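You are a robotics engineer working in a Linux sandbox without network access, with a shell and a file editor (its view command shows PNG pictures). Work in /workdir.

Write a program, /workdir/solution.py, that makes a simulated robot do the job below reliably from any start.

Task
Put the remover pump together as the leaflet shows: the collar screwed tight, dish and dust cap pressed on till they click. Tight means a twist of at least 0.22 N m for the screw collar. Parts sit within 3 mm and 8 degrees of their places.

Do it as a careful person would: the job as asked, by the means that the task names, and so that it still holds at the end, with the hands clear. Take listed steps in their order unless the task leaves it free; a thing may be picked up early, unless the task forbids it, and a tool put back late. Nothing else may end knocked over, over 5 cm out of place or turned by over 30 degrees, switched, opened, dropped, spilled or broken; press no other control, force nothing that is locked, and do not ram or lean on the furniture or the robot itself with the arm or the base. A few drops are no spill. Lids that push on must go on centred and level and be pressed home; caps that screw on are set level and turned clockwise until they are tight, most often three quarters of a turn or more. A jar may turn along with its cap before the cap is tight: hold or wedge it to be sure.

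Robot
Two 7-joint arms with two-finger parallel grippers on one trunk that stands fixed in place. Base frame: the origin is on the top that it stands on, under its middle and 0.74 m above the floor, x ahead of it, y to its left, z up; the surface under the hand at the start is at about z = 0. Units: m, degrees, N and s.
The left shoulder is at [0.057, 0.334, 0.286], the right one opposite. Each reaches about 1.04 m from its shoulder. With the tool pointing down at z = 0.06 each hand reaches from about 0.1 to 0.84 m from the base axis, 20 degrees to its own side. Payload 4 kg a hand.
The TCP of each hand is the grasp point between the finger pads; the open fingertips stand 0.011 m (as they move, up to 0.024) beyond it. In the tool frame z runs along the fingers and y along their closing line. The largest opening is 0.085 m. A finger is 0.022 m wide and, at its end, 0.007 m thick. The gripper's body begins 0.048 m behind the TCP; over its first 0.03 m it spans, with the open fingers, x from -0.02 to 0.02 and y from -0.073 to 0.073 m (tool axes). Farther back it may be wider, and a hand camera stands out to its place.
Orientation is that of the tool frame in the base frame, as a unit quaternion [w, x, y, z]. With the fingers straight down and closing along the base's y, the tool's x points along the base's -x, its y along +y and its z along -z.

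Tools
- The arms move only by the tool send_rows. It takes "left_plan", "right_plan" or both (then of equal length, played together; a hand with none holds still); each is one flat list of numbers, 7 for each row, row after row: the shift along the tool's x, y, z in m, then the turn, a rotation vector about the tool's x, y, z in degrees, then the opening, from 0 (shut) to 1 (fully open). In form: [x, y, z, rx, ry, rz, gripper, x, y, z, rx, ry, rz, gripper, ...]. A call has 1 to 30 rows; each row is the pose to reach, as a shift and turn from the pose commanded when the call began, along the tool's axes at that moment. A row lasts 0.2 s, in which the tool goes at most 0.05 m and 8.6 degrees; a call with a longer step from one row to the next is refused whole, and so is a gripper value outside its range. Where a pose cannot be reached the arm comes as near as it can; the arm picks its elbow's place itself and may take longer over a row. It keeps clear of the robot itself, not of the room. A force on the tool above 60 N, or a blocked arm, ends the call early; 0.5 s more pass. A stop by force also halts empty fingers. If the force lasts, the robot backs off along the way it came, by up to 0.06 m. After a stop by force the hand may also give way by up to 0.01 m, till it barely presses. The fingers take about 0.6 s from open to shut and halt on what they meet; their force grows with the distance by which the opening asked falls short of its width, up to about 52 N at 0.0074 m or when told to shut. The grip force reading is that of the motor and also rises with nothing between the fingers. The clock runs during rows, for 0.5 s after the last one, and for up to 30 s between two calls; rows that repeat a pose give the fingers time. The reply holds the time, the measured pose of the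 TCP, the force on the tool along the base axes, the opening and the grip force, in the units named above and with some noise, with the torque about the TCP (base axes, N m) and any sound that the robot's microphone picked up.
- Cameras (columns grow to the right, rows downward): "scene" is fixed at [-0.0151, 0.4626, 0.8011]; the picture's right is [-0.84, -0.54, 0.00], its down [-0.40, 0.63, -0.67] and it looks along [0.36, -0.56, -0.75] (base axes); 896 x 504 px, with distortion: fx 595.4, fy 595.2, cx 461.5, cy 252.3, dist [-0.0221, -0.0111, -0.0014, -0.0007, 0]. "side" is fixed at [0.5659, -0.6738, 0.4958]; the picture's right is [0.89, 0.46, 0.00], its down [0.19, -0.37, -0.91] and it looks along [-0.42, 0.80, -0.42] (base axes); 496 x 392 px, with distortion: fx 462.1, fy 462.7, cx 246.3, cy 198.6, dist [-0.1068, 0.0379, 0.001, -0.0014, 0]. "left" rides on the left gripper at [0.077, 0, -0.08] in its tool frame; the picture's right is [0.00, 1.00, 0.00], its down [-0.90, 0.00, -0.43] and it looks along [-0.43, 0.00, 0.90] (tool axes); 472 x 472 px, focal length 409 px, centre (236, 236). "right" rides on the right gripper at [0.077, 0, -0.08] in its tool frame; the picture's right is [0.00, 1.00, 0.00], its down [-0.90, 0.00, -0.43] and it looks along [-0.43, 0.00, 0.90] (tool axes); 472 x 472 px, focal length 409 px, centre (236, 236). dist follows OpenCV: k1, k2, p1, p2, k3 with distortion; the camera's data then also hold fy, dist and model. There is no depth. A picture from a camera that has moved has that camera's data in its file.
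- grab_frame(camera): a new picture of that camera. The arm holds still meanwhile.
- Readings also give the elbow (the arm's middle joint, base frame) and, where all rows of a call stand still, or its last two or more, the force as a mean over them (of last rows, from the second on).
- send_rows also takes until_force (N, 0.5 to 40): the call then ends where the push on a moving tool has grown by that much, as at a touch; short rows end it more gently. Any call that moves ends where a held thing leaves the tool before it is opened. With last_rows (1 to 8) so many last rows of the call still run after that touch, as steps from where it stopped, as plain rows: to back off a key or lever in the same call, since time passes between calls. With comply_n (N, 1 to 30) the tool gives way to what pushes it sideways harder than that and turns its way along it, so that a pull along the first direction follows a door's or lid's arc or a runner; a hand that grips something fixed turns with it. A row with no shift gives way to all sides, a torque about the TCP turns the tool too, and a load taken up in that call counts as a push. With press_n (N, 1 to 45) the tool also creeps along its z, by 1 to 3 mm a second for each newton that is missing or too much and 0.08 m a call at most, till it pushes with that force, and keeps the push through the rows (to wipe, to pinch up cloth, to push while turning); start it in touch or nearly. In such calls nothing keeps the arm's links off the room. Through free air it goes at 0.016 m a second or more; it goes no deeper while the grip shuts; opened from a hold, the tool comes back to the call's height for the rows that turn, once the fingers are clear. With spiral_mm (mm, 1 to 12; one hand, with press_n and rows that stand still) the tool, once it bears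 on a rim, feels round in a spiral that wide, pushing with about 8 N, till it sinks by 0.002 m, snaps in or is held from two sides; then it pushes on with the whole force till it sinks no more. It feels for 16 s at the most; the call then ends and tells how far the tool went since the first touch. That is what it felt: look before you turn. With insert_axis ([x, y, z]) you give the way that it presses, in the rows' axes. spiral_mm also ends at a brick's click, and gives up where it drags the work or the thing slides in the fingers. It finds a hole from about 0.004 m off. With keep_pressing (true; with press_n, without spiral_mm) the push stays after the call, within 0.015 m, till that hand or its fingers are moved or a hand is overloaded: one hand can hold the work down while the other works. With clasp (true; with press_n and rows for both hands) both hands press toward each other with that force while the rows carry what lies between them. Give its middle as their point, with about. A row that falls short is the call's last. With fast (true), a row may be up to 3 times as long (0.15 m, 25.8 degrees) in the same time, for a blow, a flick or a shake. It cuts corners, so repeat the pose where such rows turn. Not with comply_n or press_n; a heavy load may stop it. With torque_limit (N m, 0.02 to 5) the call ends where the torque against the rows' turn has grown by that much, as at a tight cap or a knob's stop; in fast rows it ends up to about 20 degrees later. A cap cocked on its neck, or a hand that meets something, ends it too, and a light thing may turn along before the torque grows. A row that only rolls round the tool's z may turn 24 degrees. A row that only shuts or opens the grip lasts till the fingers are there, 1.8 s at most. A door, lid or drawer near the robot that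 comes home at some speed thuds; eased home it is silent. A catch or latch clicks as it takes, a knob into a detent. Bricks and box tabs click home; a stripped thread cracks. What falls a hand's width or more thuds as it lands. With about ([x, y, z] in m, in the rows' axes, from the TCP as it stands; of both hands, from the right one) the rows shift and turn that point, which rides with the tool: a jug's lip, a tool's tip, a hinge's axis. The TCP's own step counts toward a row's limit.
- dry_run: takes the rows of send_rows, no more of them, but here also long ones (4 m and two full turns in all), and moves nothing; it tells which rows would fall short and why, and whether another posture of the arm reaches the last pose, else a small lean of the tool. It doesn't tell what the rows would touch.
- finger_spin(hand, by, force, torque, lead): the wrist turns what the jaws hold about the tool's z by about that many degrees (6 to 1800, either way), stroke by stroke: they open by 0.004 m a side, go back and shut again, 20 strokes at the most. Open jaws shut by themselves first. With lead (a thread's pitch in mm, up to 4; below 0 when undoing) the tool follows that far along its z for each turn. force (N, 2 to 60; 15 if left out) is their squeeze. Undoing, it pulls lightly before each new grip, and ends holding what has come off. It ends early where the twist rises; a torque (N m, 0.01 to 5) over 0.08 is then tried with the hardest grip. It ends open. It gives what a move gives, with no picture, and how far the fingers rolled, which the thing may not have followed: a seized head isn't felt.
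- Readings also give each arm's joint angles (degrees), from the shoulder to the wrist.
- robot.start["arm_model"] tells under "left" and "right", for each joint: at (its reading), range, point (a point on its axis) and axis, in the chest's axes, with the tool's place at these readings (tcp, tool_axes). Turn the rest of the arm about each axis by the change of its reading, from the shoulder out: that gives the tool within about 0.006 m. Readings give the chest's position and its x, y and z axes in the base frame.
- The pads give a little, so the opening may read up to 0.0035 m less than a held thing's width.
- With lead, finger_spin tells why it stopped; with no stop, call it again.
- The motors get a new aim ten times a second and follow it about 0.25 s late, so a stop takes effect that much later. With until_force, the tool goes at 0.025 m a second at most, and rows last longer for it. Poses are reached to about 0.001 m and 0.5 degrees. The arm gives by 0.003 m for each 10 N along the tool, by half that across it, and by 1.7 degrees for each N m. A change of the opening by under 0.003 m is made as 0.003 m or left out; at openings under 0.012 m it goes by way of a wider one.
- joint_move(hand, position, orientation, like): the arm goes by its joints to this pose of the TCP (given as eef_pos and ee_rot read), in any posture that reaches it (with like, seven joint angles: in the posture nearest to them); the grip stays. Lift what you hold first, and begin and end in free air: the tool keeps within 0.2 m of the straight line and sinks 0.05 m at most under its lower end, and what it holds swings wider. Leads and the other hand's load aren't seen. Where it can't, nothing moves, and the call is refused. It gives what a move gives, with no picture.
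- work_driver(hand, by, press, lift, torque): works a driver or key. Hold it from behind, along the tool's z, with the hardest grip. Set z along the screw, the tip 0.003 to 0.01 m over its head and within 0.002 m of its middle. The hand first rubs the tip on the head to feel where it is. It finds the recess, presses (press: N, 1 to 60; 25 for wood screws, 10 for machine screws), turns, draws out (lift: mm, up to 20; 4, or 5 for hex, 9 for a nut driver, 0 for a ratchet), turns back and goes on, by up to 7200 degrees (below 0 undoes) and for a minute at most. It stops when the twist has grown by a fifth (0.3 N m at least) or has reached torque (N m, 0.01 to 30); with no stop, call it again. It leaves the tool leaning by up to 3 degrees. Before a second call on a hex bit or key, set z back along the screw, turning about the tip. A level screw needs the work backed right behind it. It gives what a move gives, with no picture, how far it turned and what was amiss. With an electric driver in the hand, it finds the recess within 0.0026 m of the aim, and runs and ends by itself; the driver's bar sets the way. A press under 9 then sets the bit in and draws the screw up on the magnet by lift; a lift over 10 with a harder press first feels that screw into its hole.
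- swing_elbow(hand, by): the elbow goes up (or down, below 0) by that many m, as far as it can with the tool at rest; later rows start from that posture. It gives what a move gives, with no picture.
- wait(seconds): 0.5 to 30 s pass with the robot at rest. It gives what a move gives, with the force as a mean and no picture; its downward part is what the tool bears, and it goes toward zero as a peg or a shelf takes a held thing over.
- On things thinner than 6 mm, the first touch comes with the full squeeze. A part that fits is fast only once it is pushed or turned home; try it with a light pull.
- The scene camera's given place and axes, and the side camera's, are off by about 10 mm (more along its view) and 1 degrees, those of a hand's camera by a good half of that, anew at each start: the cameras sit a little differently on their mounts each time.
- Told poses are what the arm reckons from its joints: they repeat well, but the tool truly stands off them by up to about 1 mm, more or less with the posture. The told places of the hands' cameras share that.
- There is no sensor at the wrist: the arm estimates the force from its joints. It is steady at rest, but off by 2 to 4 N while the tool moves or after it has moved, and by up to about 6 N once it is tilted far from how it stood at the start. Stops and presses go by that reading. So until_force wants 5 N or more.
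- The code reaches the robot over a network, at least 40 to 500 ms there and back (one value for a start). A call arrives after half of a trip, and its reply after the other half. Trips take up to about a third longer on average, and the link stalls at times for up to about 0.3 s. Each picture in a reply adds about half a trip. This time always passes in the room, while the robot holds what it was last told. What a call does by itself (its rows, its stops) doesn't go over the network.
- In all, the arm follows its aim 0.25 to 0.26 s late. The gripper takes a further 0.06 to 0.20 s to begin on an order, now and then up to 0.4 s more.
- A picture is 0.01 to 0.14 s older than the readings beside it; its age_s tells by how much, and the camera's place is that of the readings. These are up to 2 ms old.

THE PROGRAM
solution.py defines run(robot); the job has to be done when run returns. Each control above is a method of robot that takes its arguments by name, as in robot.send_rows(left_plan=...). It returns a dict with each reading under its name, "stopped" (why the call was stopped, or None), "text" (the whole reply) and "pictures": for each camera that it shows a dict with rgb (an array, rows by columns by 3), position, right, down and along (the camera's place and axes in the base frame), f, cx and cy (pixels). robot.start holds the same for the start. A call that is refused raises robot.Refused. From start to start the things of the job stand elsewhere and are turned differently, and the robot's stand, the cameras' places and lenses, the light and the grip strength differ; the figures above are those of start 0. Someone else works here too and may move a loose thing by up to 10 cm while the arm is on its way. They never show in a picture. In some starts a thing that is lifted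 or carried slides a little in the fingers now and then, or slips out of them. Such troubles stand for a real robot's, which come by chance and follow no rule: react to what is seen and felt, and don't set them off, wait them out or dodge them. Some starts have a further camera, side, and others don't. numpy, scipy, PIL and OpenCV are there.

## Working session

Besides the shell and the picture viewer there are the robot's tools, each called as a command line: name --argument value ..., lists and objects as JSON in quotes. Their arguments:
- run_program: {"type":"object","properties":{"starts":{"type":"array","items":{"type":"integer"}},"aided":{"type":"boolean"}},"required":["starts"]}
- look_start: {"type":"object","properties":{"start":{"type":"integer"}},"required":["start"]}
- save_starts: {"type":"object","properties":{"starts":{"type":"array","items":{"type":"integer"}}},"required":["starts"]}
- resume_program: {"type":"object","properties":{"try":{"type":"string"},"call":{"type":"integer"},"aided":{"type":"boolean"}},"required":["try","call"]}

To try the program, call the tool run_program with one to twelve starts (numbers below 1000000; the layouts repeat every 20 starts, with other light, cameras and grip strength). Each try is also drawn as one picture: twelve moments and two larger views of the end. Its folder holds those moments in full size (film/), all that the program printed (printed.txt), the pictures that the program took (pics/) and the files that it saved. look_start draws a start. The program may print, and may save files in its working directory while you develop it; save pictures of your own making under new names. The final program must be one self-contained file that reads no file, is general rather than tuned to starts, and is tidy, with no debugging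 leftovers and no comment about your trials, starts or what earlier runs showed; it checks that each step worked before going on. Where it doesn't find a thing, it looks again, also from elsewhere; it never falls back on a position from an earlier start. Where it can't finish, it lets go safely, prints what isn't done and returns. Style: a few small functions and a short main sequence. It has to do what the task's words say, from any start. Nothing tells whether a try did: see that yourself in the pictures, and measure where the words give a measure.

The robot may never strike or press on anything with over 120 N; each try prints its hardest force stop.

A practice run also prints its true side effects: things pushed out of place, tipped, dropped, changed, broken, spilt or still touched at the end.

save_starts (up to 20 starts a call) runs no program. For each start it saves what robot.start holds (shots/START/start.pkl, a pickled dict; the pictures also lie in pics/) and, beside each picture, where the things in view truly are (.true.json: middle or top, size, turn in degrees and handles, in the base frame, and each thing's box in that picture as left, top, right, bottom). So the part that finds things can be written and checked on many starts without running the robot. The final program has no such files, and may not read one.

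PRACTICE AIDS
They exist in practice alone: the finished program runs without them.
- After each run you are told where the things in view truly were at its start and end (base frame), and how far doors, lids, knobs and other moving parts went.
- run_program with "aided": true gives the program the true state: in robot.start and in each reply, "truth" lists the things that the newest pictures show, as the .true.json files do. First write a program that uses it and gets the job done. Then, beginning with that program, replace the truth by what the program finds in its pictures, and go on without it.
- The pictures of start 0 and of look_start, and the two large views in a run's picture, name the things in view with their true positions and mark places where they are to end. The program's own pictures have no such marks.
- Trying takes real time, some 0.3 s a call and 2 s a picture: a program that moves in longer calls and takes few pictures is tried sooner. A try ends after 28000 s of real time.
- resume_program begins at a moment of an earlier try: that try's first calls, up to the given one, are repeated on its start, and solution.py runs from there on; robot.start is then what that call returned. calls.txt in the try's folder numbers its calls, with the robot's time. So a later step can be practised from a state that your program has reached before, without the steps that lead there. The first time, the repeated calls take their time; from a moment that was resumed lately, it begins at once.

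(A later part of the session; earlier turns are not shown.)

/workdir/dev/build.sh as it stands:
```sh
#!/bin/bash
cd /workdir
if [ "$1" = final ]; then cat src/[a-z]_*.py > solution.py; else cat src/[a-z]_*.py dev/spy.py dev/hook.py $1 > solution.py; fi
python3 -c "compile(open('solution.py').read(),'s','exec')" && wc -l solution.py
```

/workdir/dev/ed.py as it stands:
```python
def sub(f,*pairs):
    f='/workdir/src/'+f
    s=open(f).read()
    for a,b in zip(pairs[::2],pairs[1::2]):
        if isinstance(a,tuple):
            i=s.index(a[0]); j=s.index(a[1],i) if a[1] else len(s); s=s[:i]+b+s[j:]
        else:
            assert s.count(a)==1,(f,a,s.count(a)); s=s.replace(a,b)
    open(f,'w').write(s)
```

```bash
cd /workdir && cat src/g_steps.py src/z_main.py
```

```text
# ---------------------------------------------------------------- taking a part

def grasps(part, hand, grips):
    """The ways in which a hand could take a part where it is now."""
    axis = part.pose[:3, 2]
    pose = frame(part.pose[:3, 3]) @ turn(Z * np.degrees(np.arctan2(axis[1], axis[0]))) @ turn(Y * angle(axis, Z))
    ends = [pose, reversed_pose(part.shape, pose)] if part.shape in (SEAL, SPRING) else [pose]
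    for grip, lean, sign in itertools.product(grips, range(-36, 37, 12), (1, -1)):
        pads = frame(np.array([0, grip.offset, grip.height]) * MM) @ turn(Y * (180 + sign * grip.pitch + lean))
        held = inverse(pads @ frame(Z * (grip.depth * MM - fingertip(grip.width * MM))))
        opening = grip.width * MM + part.slack
        if (sign > 0 or grip.pitch == 90) and gaps(inverse(held), opening, part.shape.skin).min() > .6 * MM:
            for end, roll in itertools.product(ends, range(0, 360, 15)):
                cost = (lean / 15) ** 2 + 6 * part.grips.index(grip)
                yield Option(cost, hand, end @ turn(Z * roll) @ inverse(held), opening, grip, held)


def take(scene, part, option, back):
    """Come in along the tool, correcting the grasp by two looks, and close the fingers on the part."""
    hand, hover, views = option.hand, option.tool @ frame(-Z * back), []
    hand.opening, width, grasp = option.opening, option.grip.width * MM, inverse(part.pose) @ option.tool
    scene.travel(hand, hover)
    try:
        for distance in (.045, 0):
            views, before = views + [hand.look()], part.pose
            if not scene.measure(part, views[-1:]):
                raise Mishap("it is not where it was")
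            shift = np.linalg.norm(middle(part.shape, part.pose) - middle(part.shape, before))
            if part in scene.things() and (shift > 8 * MM or angle(part.pose[:3, 2], before[:3, 2]) > 12):
                raise Mishap("it lies otherwise than it seemed")
            if len(views) > 1 and shift < 5 * MM:
                part.pose = fit([(part.shape, part.pose, part.freedom(part.pose))], views)[0]
            goal = part.pose @ grasp
            goal = frame(Z * scene.dip(goal, option.opening, width)) @ goal @ frame(-Z * distance)
            if not hand.move(goal, stride=5 * MM, until_force=9) and np.linalg.norm((hand.pose - goal)[:3, 3]) > 3 * MM:
                raise Mishap("something is in the way")
        hand.set_jaws(width - part.squeeze)
        if abs(hand.width - width) > 2.5 * MM:
            hand.set_jaws(option.opening)
            part.pose = None
            raise Mishap("the fingers missed it")
    except Mishap:
        part.failed_grasps.append(option.tool)
        hand.move(hover)
        raise
    held = inverse(hand.pose) @ part.pose @ grasp @ option.held
    held[1, 3] = option.held[1, 3]
    hand.load, hand.grip, hand.missed, part.handled = part, option.grip, False, True
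    hand.held = frame(held[:3, 3]) @ swing(held[:3, 2], held[:3, 2] * (1, 0, 1)) @ frame(axes=held[:3, :3])


def drag_clear(scene, part):
    """Draw the part into the open under the shut fingertips."""
    points, obstacles = part.points(), scene.obstacles(part)
    spot, tree = points.mean(0), cKDTree(obstacles)
    way = max(circle(.045, 0, .01), key=lambda way: sum(np.log(tree.query(points + way * k)[0]).sum() for k in (.3, .6, 1)))
    top = points[np.hypot(*(points - spot)[:, :2].T) < .012, 2].max(initial=spot[2])
    options = [Option(0, hand, downward([*spot[:2], top + fingertip(0)], yaw), 0) for hand in scene.hands for yaw in range(0, 360, 15)]
    _, hand, tool, hand.opening, _, _ = scene.best(options, np.vstack([obstacles, obstacles - way]), .1)
    scene.travel(hand, frame(Z * .02) @ tool)
    hand.feel(frame(-Z * .01) @ tool)
    hand.send([frame(way * max(share, 0)) @ hand.aim for share in np.linspace(-.3, 1, 24)], press_n=7)
    hand.go(frame(Z * .1) @ hand.aim)
    part.pose = None


def pick(scene, part):
    """Take a part off the table with the hand that suits it best."""
    options = []
    for option in (option for hand in scene.hands for option in grasps(part, hand, part.grips) if option.tool[2, 2] < -.75):
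        dip = scene.dip(option.tool, option.opening, option.grip.width * MM) / (option.grip.depth * MM)
        repeats = sum(np.linalg.norm((option.tool - tool)[:3, 2:] * (.04, 1)) < 9 * MM for tool in part.failed_grasps)
        drawbacks = 20 * dip ** 2 + 2 * repeats ** 3 + (angle(option.tool[:3, 2], -Z) / 25) ** 2 + (option.hand is not scene.hand) / 2
        if dip < .6:
            options.append(option._replace(cost=option.cost + drawbacks))
    obstacles = scene.obstacles(part)
    option = scene.best(options, obstacles, .13) if options else None
    if option is None or gaps(option.tool, option.opening, obstacles).min() < -3 * MM * part.drags:
        part.drags += 1
        drag_clear(scene, part)
        raise Mishap("it lay too hemmed in, and was drawn clear")
    take(scene, part, option, .13)


def put_down(scene):
    """Lay the held part on a free spot of the board."""
    hand, obstacles = scene.hand, scene.obstacles()
    spots = carry(scene.board.pose, block((-50, -200, 30), (50, 200, 30), 25))
    options = [Option(.3 / room, hand, downward(spot, yaw), hand.width + .02)
               for spot, room in zip(spots, cKDTree(obstacles).query(spots)[0] + MM) for yaw in range(0, 360, 45)]
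    tool = scene.best(options, obstacles, .13).tool
    scene.travel(hand, frame(Z * .11) @ tool)
    hand.feel(tool)
    hand.load.pose = None
    hand.load = None
    hand.set_jaws(hand.width + .015)
    hand.go(frame(Z * .11) @ tool)


def hold_out(scene, giver, taker):
    """Hold the load out with its top towards the other hand; higher where level hands would bring the elbows down."""
    pitch, options = angle(giver.held[:3, 2], -Z), []
    heights = (.2, .28) if pitch < 135 else (.38, .44)
    for x, z, bearing, share in itertools.product((.3, .37), heights, range(60, 121, 15), (.45, .55)):
        towards = frame([x, 0, z]) @ turn(Z * taker.side * bearing) @ turn(Y * pitch * share)
        strain = min(taker.strain(towards @ turn(Y * 180) @ frame(-Z * .06) @ turn(Z * yaw)) for yaw in (0, 180))
        for roll in (0, 180):
            tool = towards @ turn(Z * roll) @ frame(axes=giver.held[:3, :3].T)
            if tool[1, 2] * taker.side > 0 and tool[2, 2] < .3:
                options.append(Option(strain + 8 * z, giver, tool, giver.width))
    scene.travel(giver, scene.best(options, scene.obstacles(), 0).tool)


def hand_over(scene, part):
    """Pass the part to the other hand, which takes it from its top."""
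    giver, taker = scene.hands[::scene.hand.side]
    try:
        hold_out(scene, giver, taker)
        part.pose = giver.pose @ giver.held
        obstacles = np.vstack([scene.obstacles(), carry(giver.pose, gripper_points(giver.width, 5))])
        take(scene, part, scene.best(list(grasps(part, taker, part.grips[:1])), obstacles, .09), .09)
    except Mishap:
        scene.park(taker)
        if giver.load:
            put_down(scene)
        raise
    giver.load = None
    giver.set_jaws(giver.width + .02)
    giver.move(giver.aim @ frame(-Z * .07))
    scene.use(taker)


def fetch(scene, part):
    """Get the part into a hand that holds it from its top."""
    if scene.hand.load is not part:
        if part.pose is None:
            raise Mishap("it is not to be seen")
        pick(scene, part)
    if scene.hand.grip.pitch:
        hand_over(scene, part)


# ---------------------------------------------------------------- putting it on the bottle

def sight(scene, part, guesses, freedom, views):
    """Measure the bottle and a part on or over it in the same pictures. Gives the part's pose, or None if it is not there."""
    bottle, stack = scene.bottle, scene.stack(but=part)
    found = [fit([(stack, bottle.pose, play(3, .3, 0)), (part.shape, guess, freedom)], views, CLOSE_UP) for guess in guesses]
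    proofs = [evidence((part.shape, pose), (stack, base), views) - .1 * (k > 0) for k, (base, pose) in enumerate(found)]
    bottle.pose, pose = found[np.argmax(proofs)]
    glints = matches(part.shape, pose, views, [(stack, bottle.pose)], glinting).mean() > .1
    there = glints if part.colour is glinting else max(proofs) > 0
    if agreement(stack, bottle.pose, views, [(part.shape, pose)]) < (bottle.sure / 2 if there and part.height else bottle.sure):
        bottle.pose = None
        raise Mishap("the bottle is not where it was")
    return pose if there else None


def over_bottle(scene, height):
    """The tool pose that holds the load upright at a height on the bottle's axis."""
    hand = scene.hand
    return upright(hand.aim @ hand.held, carry(scene.bottle.pose, Z * height)) @ inverse(hand.held)


def line_up(scene, part):
    """Carry the held part to just above the bottle and centre it there by sight."""
    hand, entry, centre = scene.hand, scene.bottle.shape.height + 8 * MM, scene.bottle.pose[:3, 3]
    options = [Option(0, hand, frame(centre) @ turn(Z * yaw) @ frame(-centre) @ over_bottle(scene, entry), hand.width)
               for yaw in range(0, 360, 15)]
    scene.travel(hand, scene.best(options, scene.obstacles(scene.bottle), 0).tool)
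    slides = [frame(Z * (.018 + down)) @ turn(Y * tilt) @ frame(-Z * .018) for down in (0, .005) for tilt in (0, -10, 10)]
    for look in range(4):
        guesses = [hand.pose @ slide @ hand.held for slide in slides[:1 if look else None]]
        pose = sight(scene, part, guesses, play(1.5, 1.5, 3), [hand.look()])
        if pose is None:
            put_down(scene)
            raise Mishap("it has shifted in the fingers")
        hand.held = inverse(hand.pose) @ pose
        goal = over_bottle(scene, entry)
        miss = np.linalg.norm((goal - hand.pose)[:2, 3]) / MM + angle(pose[:3, 2], Z) / 2
        hand.go(goal)
        if miss < 1.5:
            break


def lower(scene, part):
    """Lower the held part till it lands. Where it meets an edge instead, feel for the way in close by."""
    hand, above, goal = scene.hand, scene.hand.aim, over_bottle(scene, part.lands - 6 * MM)
    for k, aside in enumerate([np.zeros(3), *circle(.9 * MM, 0, 1)[[0, 3, 6, 1, 4, 7, 2, 5]]]):
        if k:
            hand.go(frame([*(goal[:2, 3] + aside[:2]), hand.pose[2, 3] + 4 * MM], goal[:3, :3]))
        touched = hand.feel(frame(aside) @ goal)
        if not touched and part.shape is not SPRING:
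            scene.parts[scene.parts.index(part) - 1].checked = False
            break
        if (hand.pose @ hand.held - scene.bottle.pose)[2, 3] < part.lands + 2.5 * MM:
            return
    hand.go(above)
    if hand.missed:
        put_down(scene)
    hand.missed = True
    raise Mishap("it did not land on its seat")


def set_on(scene, part):
    """Put the held part on, press it if it clicks on, and let go."""
    hand = scene.hand
    hand.snapped = False
    with contextlib.suppress(Slip):
        lower(scene, part)
    if hand.load and part.push and not hand.snapped:
        hand.press(part.push)
        hand.ease()
        if not hand.snapped:
            hand.send([frame(Z * 2.5 * MM) @ hand.aim] * 2)
    hand.load, part.height = None, part.lands
    hand.set_jaws(hand.width + part.slack)
    part.fast = hand.snapped and part.push > 0


def tips_over_bottle(scene, height, opening, yaw=None):
    """The pose of the upright tool with its fingertips at a height on the bottle's axis."""
    yaw = scene.hand.posture(scene.hand.aim)[1] if yaw is None else yaw
    return downward(carry(scene.bottle.pose, Z * (height + fingertip(opening))), yaw)


def locate_on_bottle(scene, part, heights, views):
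    """Note how high the part sits. One that is askew or gone counts as loose again."""
    scene.bottle.pose = fit([(scene.stack(), scene.bottle.pose, play(6, 0, 0))], views, (30, 12, 5, 3))[0]
    part.pose = sight(scene, part, [scene.bottle.pose @ frame(Z * height) for height in heights], play(1, 2, 3), views)
    part.height = None
    if part.pose is not None:
        place = carry(inverse(scene.bottle.pose), part.pose[:3, 3])
        if np.hypot(*place[:2]) < 2.5 * MM and angle(part.pose[:3, 2], Z) < 6 and place[2] < part.lands + 2.5 * MM:
            part.height = place[2]
    scene.bottle.shape = scene.stack()
    if part.height is None:
        raise Mishap("it does not sit on the bottle")


def go_over_bottle(scene):
    options = [Option(2 * (hand is not scene.hand), hand, tips_over_bottle(scene, .15, FULL_WIDTH, yaw), FULL_WIDTH)
               for hand in scene.hands for yaw in range(0, 360, 30)]
    option = scene.best(options, scene.obstacles(), 0)
    scene.travel(option.hand, option.tool)


def inspect(scene, part):
    """Look at the part on the bottle from the side and from above."""
    hand, views = scene.hand, []
    above = tips_over_bottle(scene, max(scene.stack().height, part.lands + part.shape.height) + .02, hand.opening)
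    hand.go(frame(Z * (above - hand.aim)[2, 3]) @ hand.aim)
    hand.opening = max(hand.opening, .05)
    for goal in (above, above @ frame(-X * .06)):
        hand.go(goal)
        views.append(hand.look())
    locate_on_bottle(scene, part, sorted({part.height, part.seat}), views)
    part.checked = True


def push_home(scene, part):
    """Press on the part's rim with both fingertips, harder till it clicks."""
    hand, top = scene.hand, part.height + part.shape.height
    hand.opening, hand.snapped = 2 * part.shape.radius - 9 * MM, False
    hand.go(tips_over_bottle(scene, top + .02, hand.opening))
    hand.feel(tips_over_bottle(scene, top - 5 * MM, hand.opening))
    for force in (25, 45):
        if not hand.snapped:
            hand.press(force)
    if part.pushes and not hand.snapped:
        hand.send([frame(-Z * 3 * MM) @ hand.aim] * 3)
    hand.ease()
    hand.move(frame(Z * .01) @ hand.aim)
    part.pushes += 1
    part.fast |= hand.snapped or not part.push or part.pushes > 2


def screw_tight(scene, part):
    """Turn the collar down stroke by stroke, then tighten it while a hard push keeps the bottle from turning."""
    hand, pitch = scene.hand, 3 * MM
    hand.opening = .062
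    for _ in range(10):
        _, yaw, wound = hand.posture(hand.aim)
        hand.go(tips_over_bottle(scene, part.height + .0218, .041))
        hand.roll(wound - 125, 20)
        locate_on_bottle(scene, part, [part.height], [hand.look()])
        hand.go(tips_over_bottle(scene, part.height + .0218, .041))
        hand.set_jaws(.03)
        left = (part.height - part.seat) / pitch * 360
        if left > 140:
            hand.press(20)
            hand.roll(min(left - 70, 250), 15, press_n=20)
            part.height -= min(left - 70, 250) / 360 * pitch
        else:
            part.fast = tighten(hand)
        hand.ease()
        hand.set_jaws(.062)
        if part.fast:
            return


def tighten(hand):
    """Turn on in short steps till the twist has been high twice running."""
    hand.press(44)
    idle, high = hand.reading("moment")[2], 0
    for _ in range(8):
        hand.roll(30, 5, press_n=44, torque_limit=.45)
        tripped = "torque" in str(hand.readings["stopped"])
        high = high + 1 if tripped or hand.reading("moment")[2] - idle > .32 else 0
        if high == 2:
            return True
        if tripped:
            hand.press(44)
    return False


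# ---------------------------------------------------------------- the job

def pump_parts():
    """The parts in the leaflet's order."""
    return [
        Part("seal", SEAL, dark, (0, 18), [Grip(0, 3, 10, 2.5, 13.2)], lands=80, seat=78, squeeze=3, slack=8, finish=push_home),
        Part("barrel", BARREL, plain, (72, 80, 92), [Grip(0, 84, 20), Grip(90, 60, 20, 8), Grip(90, 26, 5, 4)], lands=7, seat=7),
        Part("spring", SPRING, glinting, (0, 90), [Grip(0, 23, 13.3), Grip(90, 4, 13.3)], lands=83.5, seat=56, sure=.12),
        Part("plunger", PLUNGER, blue, (0, 97), [Grip(0, 25, 8), Grip(90, 4.6, 14.2, 4.5)], lands=84, seat=84),
        Part("collar", COLLAR, pink, (0, 18, 90, 107, 180), [Grip(0, 13, 47), Grip(90, 5, 47, 8), Grip(180, 7, 47)],
             lands=75.5, seat=66.5, squeeze=8, finish=screw_tight),
        Part("dish", DISH, plain, (0, 22, 180), [Grip(0, 10, 39), Grip(180, 4, 39)],
             lands=109.5, seat=107.5, squeeze=8, push=24, finish=push_home),
        Part("cap", CAP, plain, (0, 16, 90, 180), [Grip(0, 27, 48), Grip(90, 6, 48, 8), Grip(180, 10, 48)],
             lands=89, seat=87, squeeze=8, push=24, finish=push_home),
    ]


def recover(scene):
    """Find out afresh how things stand. A hand with a load only looks for the bottle."""
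    scene.use(None)
    scene.use(next((hand for hand in scene.hands if hand.load), None))
    bottle = scene.bottle
    if scene.hand is None:
        scene.survey()
    elif bottle.pose is None:
        scene.search(bottle, scene.overhead(scene.hand, [(.3, .15), (.33, .03), (.3, -.09)]))
        if bottle.pose is None:
            put_down(scene)
    if bottle.pose is None:
        raise Mishap("the bottle is not to be seen")


def advance(scene, part):
    """Take the next step with a part, and look at what came of it."""
    if scene.hand.load not in (None, part):
        put_down(scene)
    scene.limber_up()
    if part.height is None:
        fetch(scene, part)
        scene.limber_up()
        line_up(scene, part)
        set_on(scene, part)
    else:
        go_over_bottle(scene)
        if part.checked:
            part.checked = False
            part.finish(scene, part)
    inspect(scene, part)


def assemble(scene, troubles):
    """Work on the first part that is not home, till all are or one has taken too many tries."""
    unsure = True
    while (part := next((part for part in scene.parts if not part.is_home()), None)) and part.tries < 15:
        part.tries += 1
        try:
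            if unsure:
                recover(scene)
            unsure = False
            advance(scene, part)
        except troubles as trouble:
            print(f"Trouble with the {part.name}: {trouble}")
            unsure = True


def run(robot):
    scene, troubles = Scene(robot, pump_parts()), (Mishap, robot.Refused)
    for hand in scene.hands:
        hand.unfold()
    assemble(scene, troubles)
    with contextlib.suppress(*troubles):
        if scene.hand.load:
            put_down(scene)
    with contextlib.suppress(*troubles):
        scene.use(None)
    left = [part.name for part in scene.parts if not part.is_home()]
    print("Not done: " + ", ".join(left) if left else "The pump is assembled.")
```

```bash
cd /workdir && cat dev/x12.py && cat dev/t8.py && cat dev/t16.py && dev/build.sh final
```

```text
_line_up, _seen, _rng = line_up, set(), np.random.default_rng()
def line_up(scene, part):
    if part.name not in _seen:
        _seen.add(part.name)
        d, a = _rng.choice([.008, .014, .02, .03, .05, .09]), _rng.uniform(0, 6.28)
        scene.bottle.pose = frame([d * np.cos(a), d * np.sin(a), 0]) @ scene.bottle.pose
        print('SHIFT', part.name, d, round(np.degrees(a)))
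    _line_up(scene, part)
_whole, _lay = _run, None
exec(open('dev/lib.py').read()); exec(open('src/z_main.py').read())
class Fake:
    def __init__(s): s.start=pickle.load(open('shots/0/start.pkl','rb'))
    def dry_run(s,**k): return {'text':''}
cal=pickle.load(open('dev/cal.pkl','rb'))
def surveyed(s):
    sc=Scene(Fake(),pump_parts()); seen={}
    for h in sc.hands:
        h.aim=h.rest
        seen[h]=views(f'runs/022_start{s}/log.pkl',h.name,h.mount); sc.calibrate(h,seen[h])
    A=sum(seen.values(),[]); m0=[h.mount.copy() for h in sc.hands]; t0=time.time(); sc.update(A); t1=time.time()
    for h in sc.hands: fit([(t.shape,t.pose,t.freedom(t.pose)) for t in sc.known()],seen[h],mount=h.mount)
    print(s,'%.0fs %.0fs'%(t1-t0,time.time()-t1),*[(h.mount-m)[:3,3]*1e3 for h,m in zip(sc.hands,m0)])
    return sc,A
if __name__=='__main__':
  for s in STARTS[int(sys.argv[1])::2]:
    sc,A=surveyed(s); T=vtruth(A); out=[]
    for t in sc.things():
        if t.pose is None: out.append(t.name+' NONE'); continue
        n=t.name.split()[-1]; c=carry(t.pose,X*.096) if n=='leaflet' else middle(t.shape,t.pose); e=(c-T[n]['centre'])*1e3
        p=t.pose; t.pose=None; m=sc.merit(t,p,A) if t.solid is None else agreement(t.shape,p,A); t.pose=p
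        out.append('%s %.1f/%.2f'%(n,np.linalg.norm(e[:2] if t.solid is not None else e),m))
    print('   ',' '.join(out))
    pickle.dump(([h.mount for h in sc.hands],[t.pose for t in sc.things()]),open(f'dev/sc{s}.pkl','wb'))
exec(open('/workdir/dev/lib.py').read()); exec(open('/workdir/src/z_main.py').read())
import re; ims=[]
for d in sorted(glob.glob('runs/036_start22*')):
    F=pickle.load(open(d+'/fits.pkl','rb')); L=load(d+'/log.pkl')
    def mk(o):
        h=list(o['pictures'])[0]; s=o['state']; tool=frame(s[h+'_eef_pos'],Rotation.from_quat(np.roll(s[h+'_ee_rot'],-1)).as_matrix())
        v=View(o['pictures'][h],F['mounts'][h],tool,s[h+'_grip_width']); v.o=o; v.rgb=o['pictures'][h]['rgb']; v.name=o['name']; return v
    last=0; stage=None
    for l in open(d+'/trace.txt'):
        if l[0].isdigit(): n=int(l.split()[0])
        if 'Trouble' in l: last=n; stage=re.search(r'the (\w+):',l)[1]
        if l.startswith('## search bottle'):
            V=[mk(o) for o in L if last<int(o['name'])<=n]
            sc=Scene.__new__(Scene); sc.hands=(); sc.parts=pump_parts()
            sc.board=Thing('b',BOARD,solid=BOARD_SOLID); sc.leaflet=Thing('l',LEAFLET,solid=LEAFLET_SOLID); sc.bottle=Thing('bottle',BOTTLE,green)
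            T=vtruth(V); b=T['board']; sc.board.pose=frame([*b['centre'][:2],0])@turn(Z*(b.get('turn',b.get('yaw',-90))+90))
            for p in sc.parts:
                if p.name==stage: break
                p.height=p.seat
            th=sc.bottle; th.shape=sc.stack(); tp=frame([*T['bottle']['centre'][:2],.01])
            ch=Chart([v for v in V if v.pose[2,2]<-.98],th.colour if stage=='seal' else plain,1.3)
            G=list(sc.guesses(th,ch)); P=[sc.refined(th,g,V,FAR_OFF) for g in G]; tp=sc.refined(th,tp,V,FAR_OFF)
            if n in (188,370,101,384): ims+=[overlay(v,[(th.shape,tp)],1) for v in V]+[np.dstack([np.uint8(green(V[0]))*255]*3)]
            print(d[-3:],n,stage,len(V),'NOT' in l,'true: merit %.2f agr %.2f dist %.2f'%(sc.merit(th,tp,V),agreement(th.shape,tp,V),distinctness(th.shape,tp,V,[])),[(int(np.linalg.norm((p-tp)[:2,3])*1e3),round(float(sc.merit(th,p,V)),2)) for p in P])
mont([cv2.resize(i,None,fx=.7,fy=.7) for i in ims],4)
1241 solution.py
```

```bash
cd /workdir && (timeout 550 python3 dev/t8.py 0 > /tmp/t80.txt 2>&1 & timeout 550 python3 dev/t8.py 1 > /tmp/t81.txt 2>&1; wait); cat /tmp/t80.txt /tmp/t81.txt
```

```text
21 41s 5s [-0.13  0.49 -0.11] [ 0.05 -0.56  0.1 ]
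    board 0.2/0.82 bottle 0.7/0.71 leaflet 2.1/0.72 collar 1.3/0.67 seal 0.5/0.79 plunger 0.5/0.61 cap 0.5/0.80 barrel 1.1/0.54 dish 0.6/0.81 spring 0.5/0.50
26 38s 4s [-0.04  0.55  0.06] [-0.61  0.97 -0.71]
    board 0.6/0.82 bottle 0.3/0.72 leaflet 1.1/0.65 collar 0.6/0.78 seal 0.6/0.84 plunger 0.1/0.64 cap 0.8/0.72 barrel 1.2/0.58 dish 0.7/0.80 spring 3.8/0.21
28 37s 4s [-0.02 -0.11 -0.12] [-0.36 -0.14 -0.16]
    board 0.6/0.84 bottle 0.9/0.70 leaflet 1.5/0.59 collar 1.3/0.77 seal 0.6/0.78 plunger 1.5/0.41 cap 0.9/0.74 barrel 1.3/0.70 dish 1.5/0.74 spring 1.1/0.44
30 37s 8s [0.03 0.13 0.  ] [ 0.02 -0.22  0.1 ]
    board 1.1/0.80 bottle 1.0/0.69 leaflet 1.7/0.61 collar 1.7/0.79 seal 0.9/0.77 plunger 1.5/0.64 cap 1.3/0.71 barrel 1.1/0.63 dish 1.7/0.54 spring 1.0/0.25
36 37s 4s [0.31 0.69 0.  ] [1.48 0.29 0.07]
    board 0.7/0.71 bottle 1.0/0.69 leaflet 2.0/0.73 collar 1.4/0.65 seal 0.5/0.72 plunger 1.9/0.57 cap 1.4/0.69 barrel 2.2/0.52 dish 0.7/0.82 spring 0.4/0.45
23 39s 4s [-0.08  0.35 -0.05] [ 0.79 -0.07  0.03]
    board 0.8/0.81 bottle 0.7/0.71 leaflet 2.4/0.73 collar 0.7/0.77 seal 0.8/0.71 plunger 0.8/0.59 cap 0.3/0.81 barrel 1.3/0.63 dish 0.9/0.78 spring 0.4/0.43
27 38s 4s [ 0.04  0.32 -0.09] [-0.35  0.44  0.23]
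    board 1.0/0.74 bottle 0.4/0.74 leaflet 1.4/0.73 collar 0.6/0.80 seal 0.3/0.83 plunger 0.5/0.68 cap 0.4/0.71 barrel 1.0/0.63 dish 0.7/0.80 spring 1.2/0.45
29 38s 4s [ 0.18  0.52 -0.05] [ 0.32  0.2  -0.47]
    board 1.0/0.79 bottle 1.2/0.70 leaflet 2.0/0.70 collar 1.0/0.75 seal 0.8/0.78 plunger 1.0/0.70 cap 1.3/0.72 barrel 1.0/0.61 dish 1.4/0.60 spring 0.9/0.41
33 37s 7s [-0.02  0.19  0.14] [-0.44  0.25  0.37]
    board 0.6/0.77 bottle 0.7/0.71 leaflet 1.9/0.60 collar 1.2/0.71 seal 0.8/0.78 plunger 1.3/0.63 cap 1.0/0.74 barrel 0.2/0.63 dish 1.9/0.74 spring 0.2/0.33
37 39s 5s [-0.05  0.19  0.1 ] [-0.07 -0.02  0.3 ]
    board 0.7/0.82 bottle 1.1/0.74 leaflet 1.8/0.66 collar 1.2/0.79 seal 1.0/0.79 plunger 0.5/0.61 cap 1.1/0.79 barrel 0.5/0.61 dish 0.9/0.68 spring 3.7/0.18
```

```bash
cd /workdir && python3 - <<'E'
exec(open('/workdir/dev/ed.py').read())
sub('z_main.py','[(.3, .15), (.33, .03), (.3, -.09)]','[(.3, .22), (.34, .13), (.3, .04)]')
E
dev/build.sh final && cp solution.py keep/solution_037.py && cp -r src keep/src_037
```

```text
1241 solution.py
```

run_program --starts '[310,311,312,313,314,315,316,317,318,319]'

```text
start 310: the program ran to its end; ended at 475 s after 274 calls; force stops 0; side effects: none; picture: runs/037_start310/film.png
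truly, at the start (base frame, m): neck seal middle [0.211, 0.048, 0.02], turned -91.0 degrees; pump barrel middle [0.34, 0.114, 0.019], turned 94.0 degrees; coil spring middle [0.382, -0.179, 0.014], turned 11.0 degrees; pump plunger middle [0.213, 0.128, 0.026], turned -91.0 degrees; screw collar middle [0.289, -0.139, 0.025], turned -91.0 degrees; pump dish middle [0.329, -0.277, 0.015], turned -64.0 degrees; dust cap middle [0.379, -0.121, 0.02], turned -80.0 degrees; remover pump leaflet middle [0.52, -0.047, 0.133], turned -91.0 degrees; ribbon reel middle [0.54, -0.367, 0.015], turned -1.0 degrees; ribbon reel middle [0.498, -0.497, 0.015], turned -1.0 degrees; pump bottle middle [0.29, -0.044, 0.051], turned -91.0 degrees; small work board middle [0.25, -0.043, 0.037], turned -91.0 degrees
truly, at the end (base frame, m): neck seal middle [0.296, -0.044, 0.09], turned -104.0 degrees; pump barrel middle [0.294, -0.043, 0.06], turned -173.0 degrees; coil spring middle [0.294, -0.043, 0.08], turned 21.0 degrees; pump plunger middle [0.295, -0.043, 0.11], turned -96.0 degrees; screw collar middle [0.295, -0.044, 0.092], turned -108.0 degrees; pump dish middle [0.295, -0.043, 0.125], turned -68.0 degrees; dust cap middle [0.295, -0.044, 0.117], turned -80.0 degrees; purple shorts middle [0.243, 0.506, 0.038], its own corners (two of the hem, then the upper outer ends) [[0.231, 0.461, 0.005], [0.362, 0.468, 0.005], [0.362, 0.572, 0.01], [0.214, 0.6, 0.006]], the middle of its top edge [0.318, 0.525, 0.005], 18% lying open; washing tub middle [0.263, 0.512, 0.043], turned -1.0 degrees; hand towel middle [0.222, -0.937, 0.15], its own corners [[0.092, -1.152, 0.142], [0.101, -1.151, 0.148], [0.105, -1.154, 0.154], [0.098, -1.136, 0.16]], 26% lying open; ribbon reel middle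 [0.498, -0.497, 0.015], turned -1.0 degrees
The pump is assembled.

start 311: the program ran to its end; ended at 552 s after 320 calls; force stops 0; side effects: none; picture: runs/037_start311/film.png
truly, at the start (base frame, m): neck seal middle [0.233, 0.181, 0.02], turned -88.0 degrees; pump barrel middle [0.398, 0.291, 0.011], turned -15.0 degrees; coil spring middle [0.297, 0.16, 0.024], turned -119.0 degrees; pump plunger middle [0.344, 0.32, 0.026], turned -100.0 degrees; screw collar middle [0.382, -0.023, 0.021], turned 134.0 degrees; pump dish middle [0.234, 0.027, 0.018], turned 82.0 degrees; dust cap middle [0.292, -0.112, 0.03], turned -119.0 degrees; pump bottle middle [0.316, 0.094, 0.051], turned -88.0 degrees; remover pump leaflet middle [0.546, 0.101, 0.133], turned -88.0 degrees; small work board middle [0.276, 0.092, 0.037], turned -88.0 degrees; ribbon reel middle [0.582, -0.218, 0.015], turned 2.0 degrees
truly, at the end (base frame, m): neck seal middle [0.324, 0.102, 0.09], turned -98.0 degrees; pump barrel middle [0.324, 0.102, 0.06], turned -4.0 degrees; pump plunger middle [0.325, 0.102, 0.11], turned -105.0 degrees; screw collar middle [0.324, 0.102, 0.092], turned 115.0 degrees; pump dish middle [0.325, 0.102, 0.125], turned 94.0 degrees; dust cap middle [0.324, 0.102, 0.117], turned -118.0 degrees; hand towel middle [0.291, -0.802, 0.15], its own corners [[0.172, -1.023, 0.142], [0.18, -1.022, 0.148], [0.185, -1.024, 0.154], [0.177, -1.006, 0.16]], 26% lying open; purple shorts middle [0.242, 0.64, 0.038], its own corners (two of the hem, then the upper outer ends) [[0.233, 0.594, 0.005], [0.364, 0.608, 0.005], [0.358, 0.712, 0.01], [0.209, 0.733, 0.006]], the middle of its top edge [0.317, 0.663, 0.005], 18% lying open;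 washing tub middle [0.263, 0.647, 0.043], turned 2.0 degrees; wrapping paper pack middle [0.552, 0.532, 0.016], turned -85.0 degrees
Trouble with the collar: it is not where it was
The pump is assembled.

start 312: the program ran to its end; ended at 569 s after 239 calls; force stops 0; side effects: none; picture: runs/037_start312/film.png
truly, at the start (base frame, m): neck seal middle [0.246, 0.009, 0.02], turned -96.0 degrees; pump barrel middle [0.377, -0.006, 0.016], turned 106.0 degrees; coil spring middle [0.291, 0.054, 0.024], turned 152.0 degrees; pump plunger middle [0.261, 0.16, 0.016], turned -170.0 degrees; screw collar middle [0.325, -0.166, 0.025], turned 83.0 degrees; pump dish middle [0.242, -0.06, 0.018], turned -167.0 degrees; dust cap middle [0.385, -0.21, 0.02], turned -15.0 degrees; remover pump leaflet middle [0.545, -0.123, 0.133], turned -96.0 degrees; ribbon reel middle [0.533, -0.436, 0.015], turned -6.0 degrees; pump bottle middle [0.316, -0.089, 0.051], turned -96.0 degrees; small work board middle [0.276, -0.085, 0.037], turned -96.0 degrees; ribbon reel middle [0.478, -0.561, 0.015], turned -6.0 degrees
truly, at the end (base frame, m): neck seal middle [0.271, -0.578, 0.002], turned -76.0 degrees; pump barrel middle [0.377, -0.006, 0.016], turned 106.0 degrees; coil spring middle [0.291, 0.054, 0.024], turned 152.0 degrees; pump plunger middle [0.261, 0.16, 0.016], turned -170.0 degrees; screw collar middle [0.325, -0.166, 0.025], turned 83.0 degrees; pump dish middle [0.242, -0.06, 0.018], turned -167.0 degrees; dust cap middle [0.385, -0.21, 0.02], turned -15.0 degrees; purple shorts middle [0.322, 0.462, 0.038], its own corners (two of the hem, then the upper outer ends) [[0.306, 0.418, 0.005], [0.437, 0.413, 0.005], [0.447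, 0.516, 0.01], [0.303, 0.558, 0.006]], the middle of its top edge [0.4, 0.474, 0.005], 18% lying open; washing tub middle [0.343, 0.466, 0.043], turned -6.0 degrees; ribbon reel middle [0.478, -0.561, 0.015], turned -6.0 degrees; hand towel middle [0.16, -0.972, 0.15], its own corners [[0.01, -1.173, 0.142], [0.019, -1.173, 0.148], [0.023, -1.176, 0.154], [0.018, -1.157, 0.16]], 26% lying open; ribbon reel middle [0.533, -0.436, 0.015], turned -6.0 degrees
Trouble with the seal: it slipped out of the fingers
Trouble with the seal: it is not to be seen
Trouble with the seal: it is not to be seen
Trouble with the seal: it is not to be seen
Trouble with the seal: it is not to be seen
Trouble with the seal: it is not to be seen
Trouble with the seal: it is not to be seen
Trouble with the seal: it is not to be seen
Trouble with the seal: it is not to be seen
Trouble with the seal: it is not to be seen
Trouble with the seal: it is not to be seen
Trouble with the seal: it is not to be seen
Trouble with the seal: it is not to be seen
Trouble with the seal: it is not to be seen
Trouble with the seal: it is not to be seen
Not done: seal, barrel, spring, plunger, collar, dish, cap

start 313: the program ran to its end; ended at 650 s after 341 calls; force stops 0; side effects: none; picture: runs/037_start313/film.png
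truly, at the start (base frame, m): neck seal middle [0.183, 0.057, 0.02], turned -96.0 degrees; pump barrel middle [0.289, 0.026, 0.019], turned -59.0 degrees; coil spring middle [0.202, -0.026, 0.024], turned 18.0 degrees; pump plunger middle [0.21, 0.221, 0.016], turned -134.0 degrees; screw collar middle [0.299, -0.132, 0.024], turned 151.0 degrees; pump dish middle [0.225, -0.3, 0.008], turned -2.0 degrees; dust cap middle [0.207, -0.164, 0.03], turned -162.0 degrees; remover pump leaflet middle [0.462, -0.06, 0.133], turned -101.0 degrees; ribbon reel middle [0.475, -0.385, 0.015], turned -6.0 degrees; pump bottle middle [0.254, -0.04, 0.051], turned -96.0 degrees; ribbon reel middle [0.423, -0.51, 0.015], turned -6.0 degrees
truly, at the end (base frame, m): neck seal middle [0.256, -0.037, 0.09], turned -103.0 degrees; pump barrel middle [0.257, -0.036, 0.06], turned 162.0 degrees; coil spring middle [0.257, -0.037, 0.08], turned 12.0 degrees; pump plunger middle [0.256, -0.036, 0.11], turned -177.0 degrees; screw collar middle [0.256, -0.037, 0.092], turned 132.0 degrees; pump dish middle [0.256, -0.036, 0.125], turned 0.0 degrees; dust cap middle [0.256, -0.037, 0.117], turned -160.0 degrees; purple shorts middle [0.254, 0.511, 0.038], its own corners (two of the hem, then the upper outer ends) [[0.239, 0.467, 0.005], [0.37, 0.463, 0.005], [0.378, 0.567, 0.01], [0.234, 0.607, 0.006]], the middle of its top edge [0.331, 0.524, 0.005], 18% lying open; washing tub middle [0.275, 0.515, 0.043], turned -6.0 degrees; ribbon reel middle [0.423, -0.51, 0.015], turned -6.0 degrees; hand towel middle [0.109, -0.925, 0.15], its own corners [[-0.038, -1.128, 0.142], [-0.03, -1.128, 0.148], [-0.025, -1.131, 0.154], [-0.031, -1.112, 0.16]], 26% lying open; ribbon reel middle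 [0.475, -0.385, 0.015], turned -6.0 degrees
Trouble with the barrel: it lay too hemmed in, and was drawn clear
Trouble with the barrel: it lay too hemmed in, and was drawn clear
The pump is assembled.

start 314: the program ran to its end; ended at 589 s after 275 calls; force stops 0; side effects: none; picture: runs/037_start314/film.png
truly, at the start (base frame, m): neck seal middle [0.241, 0.093, 0.02], turned -91.0 degrees; pump barrel middle [0.406, 0.161, 0.011], turned 12.0 degrees; coil spring middle [0.369, 0.205, 0.024], turned 166.0 degrees; pump plunger middle [0.278, 0.269, 0.016], turned 33.0 degrees; screw collar middle [0.397, -0.003, 0.015], turned 102.0 degrees; pump dish middle [0.302, -0.224, 0.018], turned 166.0 degrees; dust cap middle [0.347, -0.159, 0.03], turned -170.0 degrees; remover pump leaflet middle [0.549, -0.004, 0.133], turned -91.0 degrees; pump bottle middle [0.319, 0.001, 0.051], turned -91.0 degrees; wrapping paper pack middle [0.579, 0.425, 0.016], turned -88.0 degrees; ribbon reel middle [0.567, -0.325, 0.015], turned -1.0 degrees; small work board middle [0.279, 0.002, 0.037], turned -91.0 degrees; purple shorts middle [0.276, 0.551, 0.038], its own corners (two of the hem, then the upper outer ends) [[0.264, 0.506, 0.005], [0.395, 0.512, 0.005], [0.396, 0.616, 0.01], [0.248, 0.645, 0.006]], the middle of its top edge [0.352, 0.569, 0.005], 18% lying open; washing tub middle [0.297, 0.557, 0.043], turned -1.0 degrees; ribbon reel middle [0.524, -0.454, 0.015], turned -1.0 degrees
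truly, at the end (base frame, m): neck seal middle [0.324, 0.01, 0.09], turned -99.0 degrees; pump barrel middle [0.324, 0.01, 0.06], turned 24.0 degrees; coil spring middle [0.325, 0.01, 0.08], turned 155.0 degrees; pump plunger middle [0.324, 0.01, 0.11], turned 24.0 degrees; screw collar middle [0.324, 0.01, 0.092], turned 86.0 degrees; pump dish middle [0.324, 0.01, 0.125], turned 165.0 degrees; dust cap middle [0.324, 0.01, 0.117], turned -169.0 degrees; purple shorts middle [0.276, 0.551, 0.038], its own corners (two of the hem, then the upper outer ends) [[0.264, 0.506, 0.005], [0.395, 0.512, 0.005], [0.396, 0.616, 0.01], [0.248, 0.645, 0.006]], the middle of its top edge [0.352, 0.569, 0.005], 18% lying open; washing tub middle [0.297, 0.557, 0.043], turned -1.0 degrees; hand towel middle [0.243, -0.892, 0.15], its own corners [[0.112, -1.106, 0.142], [0.121, -1.105, 0.148], [0.125, -1.108, 0.154], [0.118, -1.09, 0.16]], 26% lying open; ribbon reel middle [0.524, -0.454, 0.015], turned -1.0 degrees
The pump is assembled.

start 315: the program ran to its end; ended at 491 s after 274 calls; force stops 0; side effects: none; picture: runs/037_start315/film.png
truly, at the start (base frame, m): neck seal middle [0.284, 0.163, 0.02], turned -92.0 degrees; pump barrel middle [0.418, 0.241, 0.015], turned 123.0 degrees; coil spring middle [0.326, -0.027, 0.024], turned 59.0 degrees; pump plunger middle [0.346, 0.296, 0.026], turned -108.0 degrees; screw collar middle [0.434, 0.034, 0.015], turned 35.0 degrees; pump dish middle [0.351, -0.191, 0.008], turned 111.0 degrees; dust cap middle [0.289, -0.13, 0.03], turned 4.0 degrees; remover pump leaflet middle [0.59, 0.064, 0.133], turned -92.0 degrees; ribbon reel middle [0.605, -0.257, 0.015], turned -2.0 degrees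; pump bottle middle [0.361, 0.071, 0.051], turned -92.0 degrees; ribbon reel middle [0.561, -0.386, 0.015], turned -2.0 degrees; small work board middle [0.321, 0.072, 0.037], turned -92.0 degrees; wrapping paper pack middle [0.624, 0.493, 0.016], turned -89.0 degrees
truly, at the end (base frame, m): neck seal middle [0.37, 0.073, 0.09], turned -103.0 degrees; pump barrel middle [0.37, 0.074, 0.06], turned -7.0 degrees; coil spring middle [0.37, 0.074, 0.08], turned 37.0 degrees; pump plunger middle [0.37, 0.074, 0.11], turned -115.0 degrees; screw collar middle [0.369, 0.074, 0.092], turned 16.0 degrees; pump dish middle [0.37, 0.074, 0.125], turned 110.0 degrees; dust cap middle [0.369, 0.074, 0.117], turned 4.0 degrees; hand towel middle [0.277, -0.821, 0.15], its own corners [[0.144, -1.034, 0.142], [0.152, -1.033, 0.148], [0.157, -1.036, 0.154], [0.15, -1.018, 0.16]], 26% lying open; purple shorts middle [0.323, 0.621, 0.038], its own corners (two of the hem, then the upper outer ends) [[0.31, 0.576, 0.005], [0.441, 0.581, 0.005], [0.443, 0.685, 0.01], [0.296, 0.715, 0.006]], the middle of its top edge [0.399, 0.639, 0.005], 18% lying open; washing tub middle [0.343, 0.627, 0.043], turned -2.0 degrees
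The pump is assembled.

start 316: the program ran to its end; ended at 512 s after 292 calls; force stops 0; side effects: none; picture: runs/037_start316/film.png
truly, at the start (base frame, m): neck seal middle [0.251, 0.131, 0.02], turned -88.0 degrees; pump barrel middle [0.387, -0.142, 0.019], turned -31.0 degrees; coil spring middle [0.283, 0.008, 0.024], turned 13.0 degrees; pump plunger middle [0.279, 0.307, 0.016], turned -84.0 degrees; screw collar middle [0.396, -0.022, 0.022], turned 111.0 degrees; pump dish middle [0.256, -0.049, 0.018], turned -88.0 degrees; dust cap middle [0.297, -0.177, 0.03], turned 95.0 degrees; remover pump leaflet middle [0.554, 0.106, 0.133], turned -86.0 degrees; pump bottle middle [0.334, 0.044, 0.051], turned -88.0 degrees; small work board middle [0.294, 0.043, 0.037], turned -88.0 degrees; ribbon reel middle [0.602, -0.265, 0.015], turned 2.0 degrees; ribbon reel middle [0.567, -0.397, 0.015], turned 2.0 degrees; wrapping paper pack middle [0.567, 0.484, 0.016], turned -85.0 degrees
truly, at the end (base frame, m): neck seal middle [0.334, 0.105, 0.012], turned 82.0 degrees; pump barrel middle [0.342, 0.054, 0.059], turned -145.0 degrees; coil spring middle [0.341, 0.053, 0.079], turned -3.0 degrees; pump plunger middle [0.342, 0.054, 0.109], turned -96.0 degrees; screw collar middle [0.342, 0.054, 0.091], turned -21.0 degrees; pump dish middle [0.342, 0.054, 0.124], turned -85.0 degrees; dust cap middle [0.342, 0.054, 0.116], turned 95.0 degrees; hand towel middle [0.315, -0.852, 0.15], its own corners [[0.198, -1.073, 0.142], [0.206, -1.072, 0.148], [0.211, -1.075, 0.154], [0.203, -1.057, 0.16]], 26% lying open; purple shorts middle [0.257, 0.59, 0.038], its own corners (two of the hem, then the upper outer ends) [[0.248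, 0.544, 0.005], [0.378, 0.559, 0.005], [0.372, 0.663, 0.01], [0.223, 0.682, 0.006]], the middle of its top edge [0.331, 0.614, 0.005], 18% lying open; washing tub middle [0.277, 0.597, 0.043], turned 2.0 degrees; wrapping paper pack middle [0.567, 0.484, 0.016], turned -85.0 degrees
The pump is assembled.

start 317: the program ran to its end; ended at 767 s after 737 calls; force stops 0; side effects: none; picture: runs/037_start317/film.png
truly, at the start (base frame, m): neck seal middle [0.188, 0.067, 0.02], turned -95.0 degrees; pump barrel middle [0.341, 0.002, 0.011], turned 148.0 degrees; coil spring middle [0.335, 0.094, 0.007], turned -99.0 degrees; pump plunger middle [0.275, 0.237, 0.006], turned 37.0 degrees; screw collar middle [0.288, -0.115, 0.025], turned -30.0 degrees; pump dish middle [0.165, -0.296, 0.008], turned 81.0 degrees; dust cap middle [0.262, -0.199, 0.03], turned 37.0 degrees; remover pump leaflet middle [0.49, -0.048, 0.133], turned -95.0 degrees; pump bottle middle [0.261, -0.029, 0.051], turned -95.0 degrees; small work board middle [0.221, -0.026, 0.037], turned -95.0 degrees; wrapping paper pack middle [0.544, 0.379, 0.016], turned -92.0 degrees; ribbon reel middle [0.489, -0.369, 0.015], turned -5.0 degrees; ribbon reel middle [0.439, -0.495, 0.015], turned -5.0 degrees
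truly, at the end (base frame, m): neck seal middle [0.261, -0.028, 0.092], turned 50.0 degrees; pump barrel middle [0.341, 0.002, 0.011], turned 148.0 degrees; coil spring middle [0.335, 0.094, 0.007], turned -99.0 degrees; pump plunger middle [0.275, 0.237, 0.006], turned 37.0 degrees; screw collar middle [0.288, -0.115, 0.025], turned -30.0 degrees; pump dish middle [0.165, -0.296, 0.008], turned 81.0 degrees; dust cap middle [0.262, -0.199, 0.03], turned 37.0 degrees; purple shorts middle [0.249, 0.522, 0.038], its own corners (two of the hem, then the upper outer ends) [[0.235, 0.478, 0.005], [0.366, 0.476, 0.005], [0.372, 0.58, 0.01], [0.226, 0.618, 0.006]], the middle of its top edge [0.326, 0.536, 0.005], 18% lying open; washing tub middle [0.27, 0.527, 0.043], turned -5.0 degrees; ribbon reel middle [0.439, -0.495, 0.015], turned -5.0 degrees; hand towel middle [0.135, -0.917, 0.15], its own corners [[-0.008, -1.123, 0.142], [0.0, -1.122, 0.148], [0.005, -1.126, 0.154], [-0.001, -1.107, 0.16]], 26% lying open
Trouble with the seal: it slipped out of the fingers
Trouble with the seal: no hand can reach there
Trouble with the seal: no hand can reach there
Trouble with the seal: no hand can reach there
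Trouble with the seal: no hand can reach there
Trouble with the seal: no hand can reach there
Trouble with the seal: no hand can reach there
Trouble with the seal: no hand can reach there
Trouble with the seal: no hand can reach there
Trouble with the seal: no hand can reach there
Trouble with the seal: no hand can reach there
Trouble with the seal: it slipped out of the fingers
Trouble with the seal: no hand can reach there
Trouble with the seal: it slipped out of the fingers
Not done: seal, barrel, spring, plunger, collar, dish, cap

start 318: the program ran to its end; ended at 449 s after 281 calls; force stops 0; side effects: none; picture: runs/037_start318/film.png
truly, at the start (base frame, m): neck seal middle [0.32, 0.154, 0.02], turned -96.0 degrees; pump barrel middle [0.477, -0.026, 0.011], turned -4.0 degrees; coil spring middle [0.384, -0.092, 0.024], turned 68.0 degrees; pump plunger middle [0.457, 0.276, 0.026], turned -93.0 degrees; screw collar middle [0.387, -0.025, 0.025], turned 41.0 degrees; pump dish middle [0.3, -0.025, 0.018], turned -96.0 degrees; dust cap middle [0.317, -0.142, 0.03], turned -50.0 degrees; pump bottle middle [0.39, 0.057, 0.051], turned -96.0 degrees; remover pump leaflet middle [0.619, 0.033, 0.133], turned -96.0 degrees; small work board middle [0.351, 0.061, 0.037], turned -96.0 degrees
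truly, at the end (base frame, m): neck seal middle [0.399, 0.058, 0.09], turned -103.0 degrees; pump barrel middle [0.398, 0.058, 0.06], turned -165.0 degrees; coil spring middle [0.399, 0.058, 0.08], turned 54.0 degrees; pump plunger middle [0.398, 0.058, 0.11], turned -82.0 degrees; screw collar middle [0.398, 0.057, 0.092], turned 23.0 degrees; pump dish middle [0.398, 0.058, 0.125], turned -96.0 degrees; dust cap middle [0.398, 0.057, 0.117], turned -53.0 degrees; hand towel middle [0.245, -0.828, 0.15], its own corners [[0.097, -1.03, 0.142], [0.106, -1.03, 0.148], [0.11, -1.034, 0.154], [0.105, -1.015, 0.16]], 26% lying open; purple shorts middle [0.391, 0.608, 0.038], its own corners (two of the hem, then the upper outer ends) [[0.376, 0.564, 0.005], [0.507, 0.56, 0.005], [0.515, 0.664, 0.01], [0.371, 0.704, 0.006]], the middle of its top edge [0.468, 0.621, 0.005], 18% lying open; washing tub middle [0.412, 0.612, 0.043], turned -6.0 degrees
The pump is assembled.

start 319: the program ran to its end; ended at 583 s after 342 calls; force stops 0; side effects: none; picture: runs/037_start319/film.png
truly, at the start (base frame, m): neck seal middle [0.228, 0.158, 0.02], turned -85.0 degrees; pump barrel middle [0.342, 0.27, 0.02], turned 66.0 degrees; coil spring middle [0.399, 0.036, 0.014], turned 47.0 degrees; pump plunger middle [0.229, 0.203, 0.026], turned 44.0 degrees; screw collar middle [0.315, -0.138, 0.025], turned 106.0 degrees; pump dish middle [0.25, 0.065, 0.018], turned 176.0 degrees; dust cap middle [0.403, -0.063, 0.02], turned -41.0 degrees; remover pump leaflet middle [0.544, 0.098, 0.133], turned -85.0 degrees; pump bottle middle [0.316, 0.076, 0.051], turned -85.0 degrees; ribbon reel middle [0.6, -0.218, 0.015], turned 5.0 degrees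; small work board middle [0.276, 0.072, 0.037], turned -85.0 degrees; ribbon reel middle [0.572, -0.352, 0.015], turned 5.0 degrees
truly, at the end (base frame, m): neck seal middle [0.322, 0.08, 0.09], turned -92.0 degrees; pump barrel middle [0.321, 0.079, 0.06], turned -54.0 degrees; coil spring middle [0.32, 0.079, 0.08], turned 42.0 degrees; pump plunger middle [0.321, 0.079, 0.11], turned 33.0 degrees; screw collar middle [0.321, 0.08, 0.092], turned 93.0 degrees; pump dish middle [0.321, 0.079, 0.125], turned -48.0 degrees; dust cap middle [0.321, 0.08, 0.117], turned -41.0 degrees; hand towel middle [0.345, -0.82, 0.15], its own corners [[0.24, -1.047, 0.142], [0.248, -1.045, 0.148], [0.253, -1.048, 0.154], [0.244, -1.03, 0.16]], 26% lying open; purple shorts middle [0.209, 0.617, 0.038], its own corners (two of the hem, then the upper outer ends) [[0.202, 0.571, 0.005], [0.332, 0.592, 0.005], [0.32, 0.696, 0.01], [0.17, 0.708, 0.006]], the middle of its top edge [0.282, 0.645, 0.005], 18% lying open; washing tub middle [0.229, 0.625, 0.043], turned 5.0 degrees; wrapping paper pack middle [0.524, 0.528, 0.016], turned -82.0 degrees
Trouble with the dish: it did not land on its seat
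Trouble with the dish: it is not to be seen
The pump is assembled.
```

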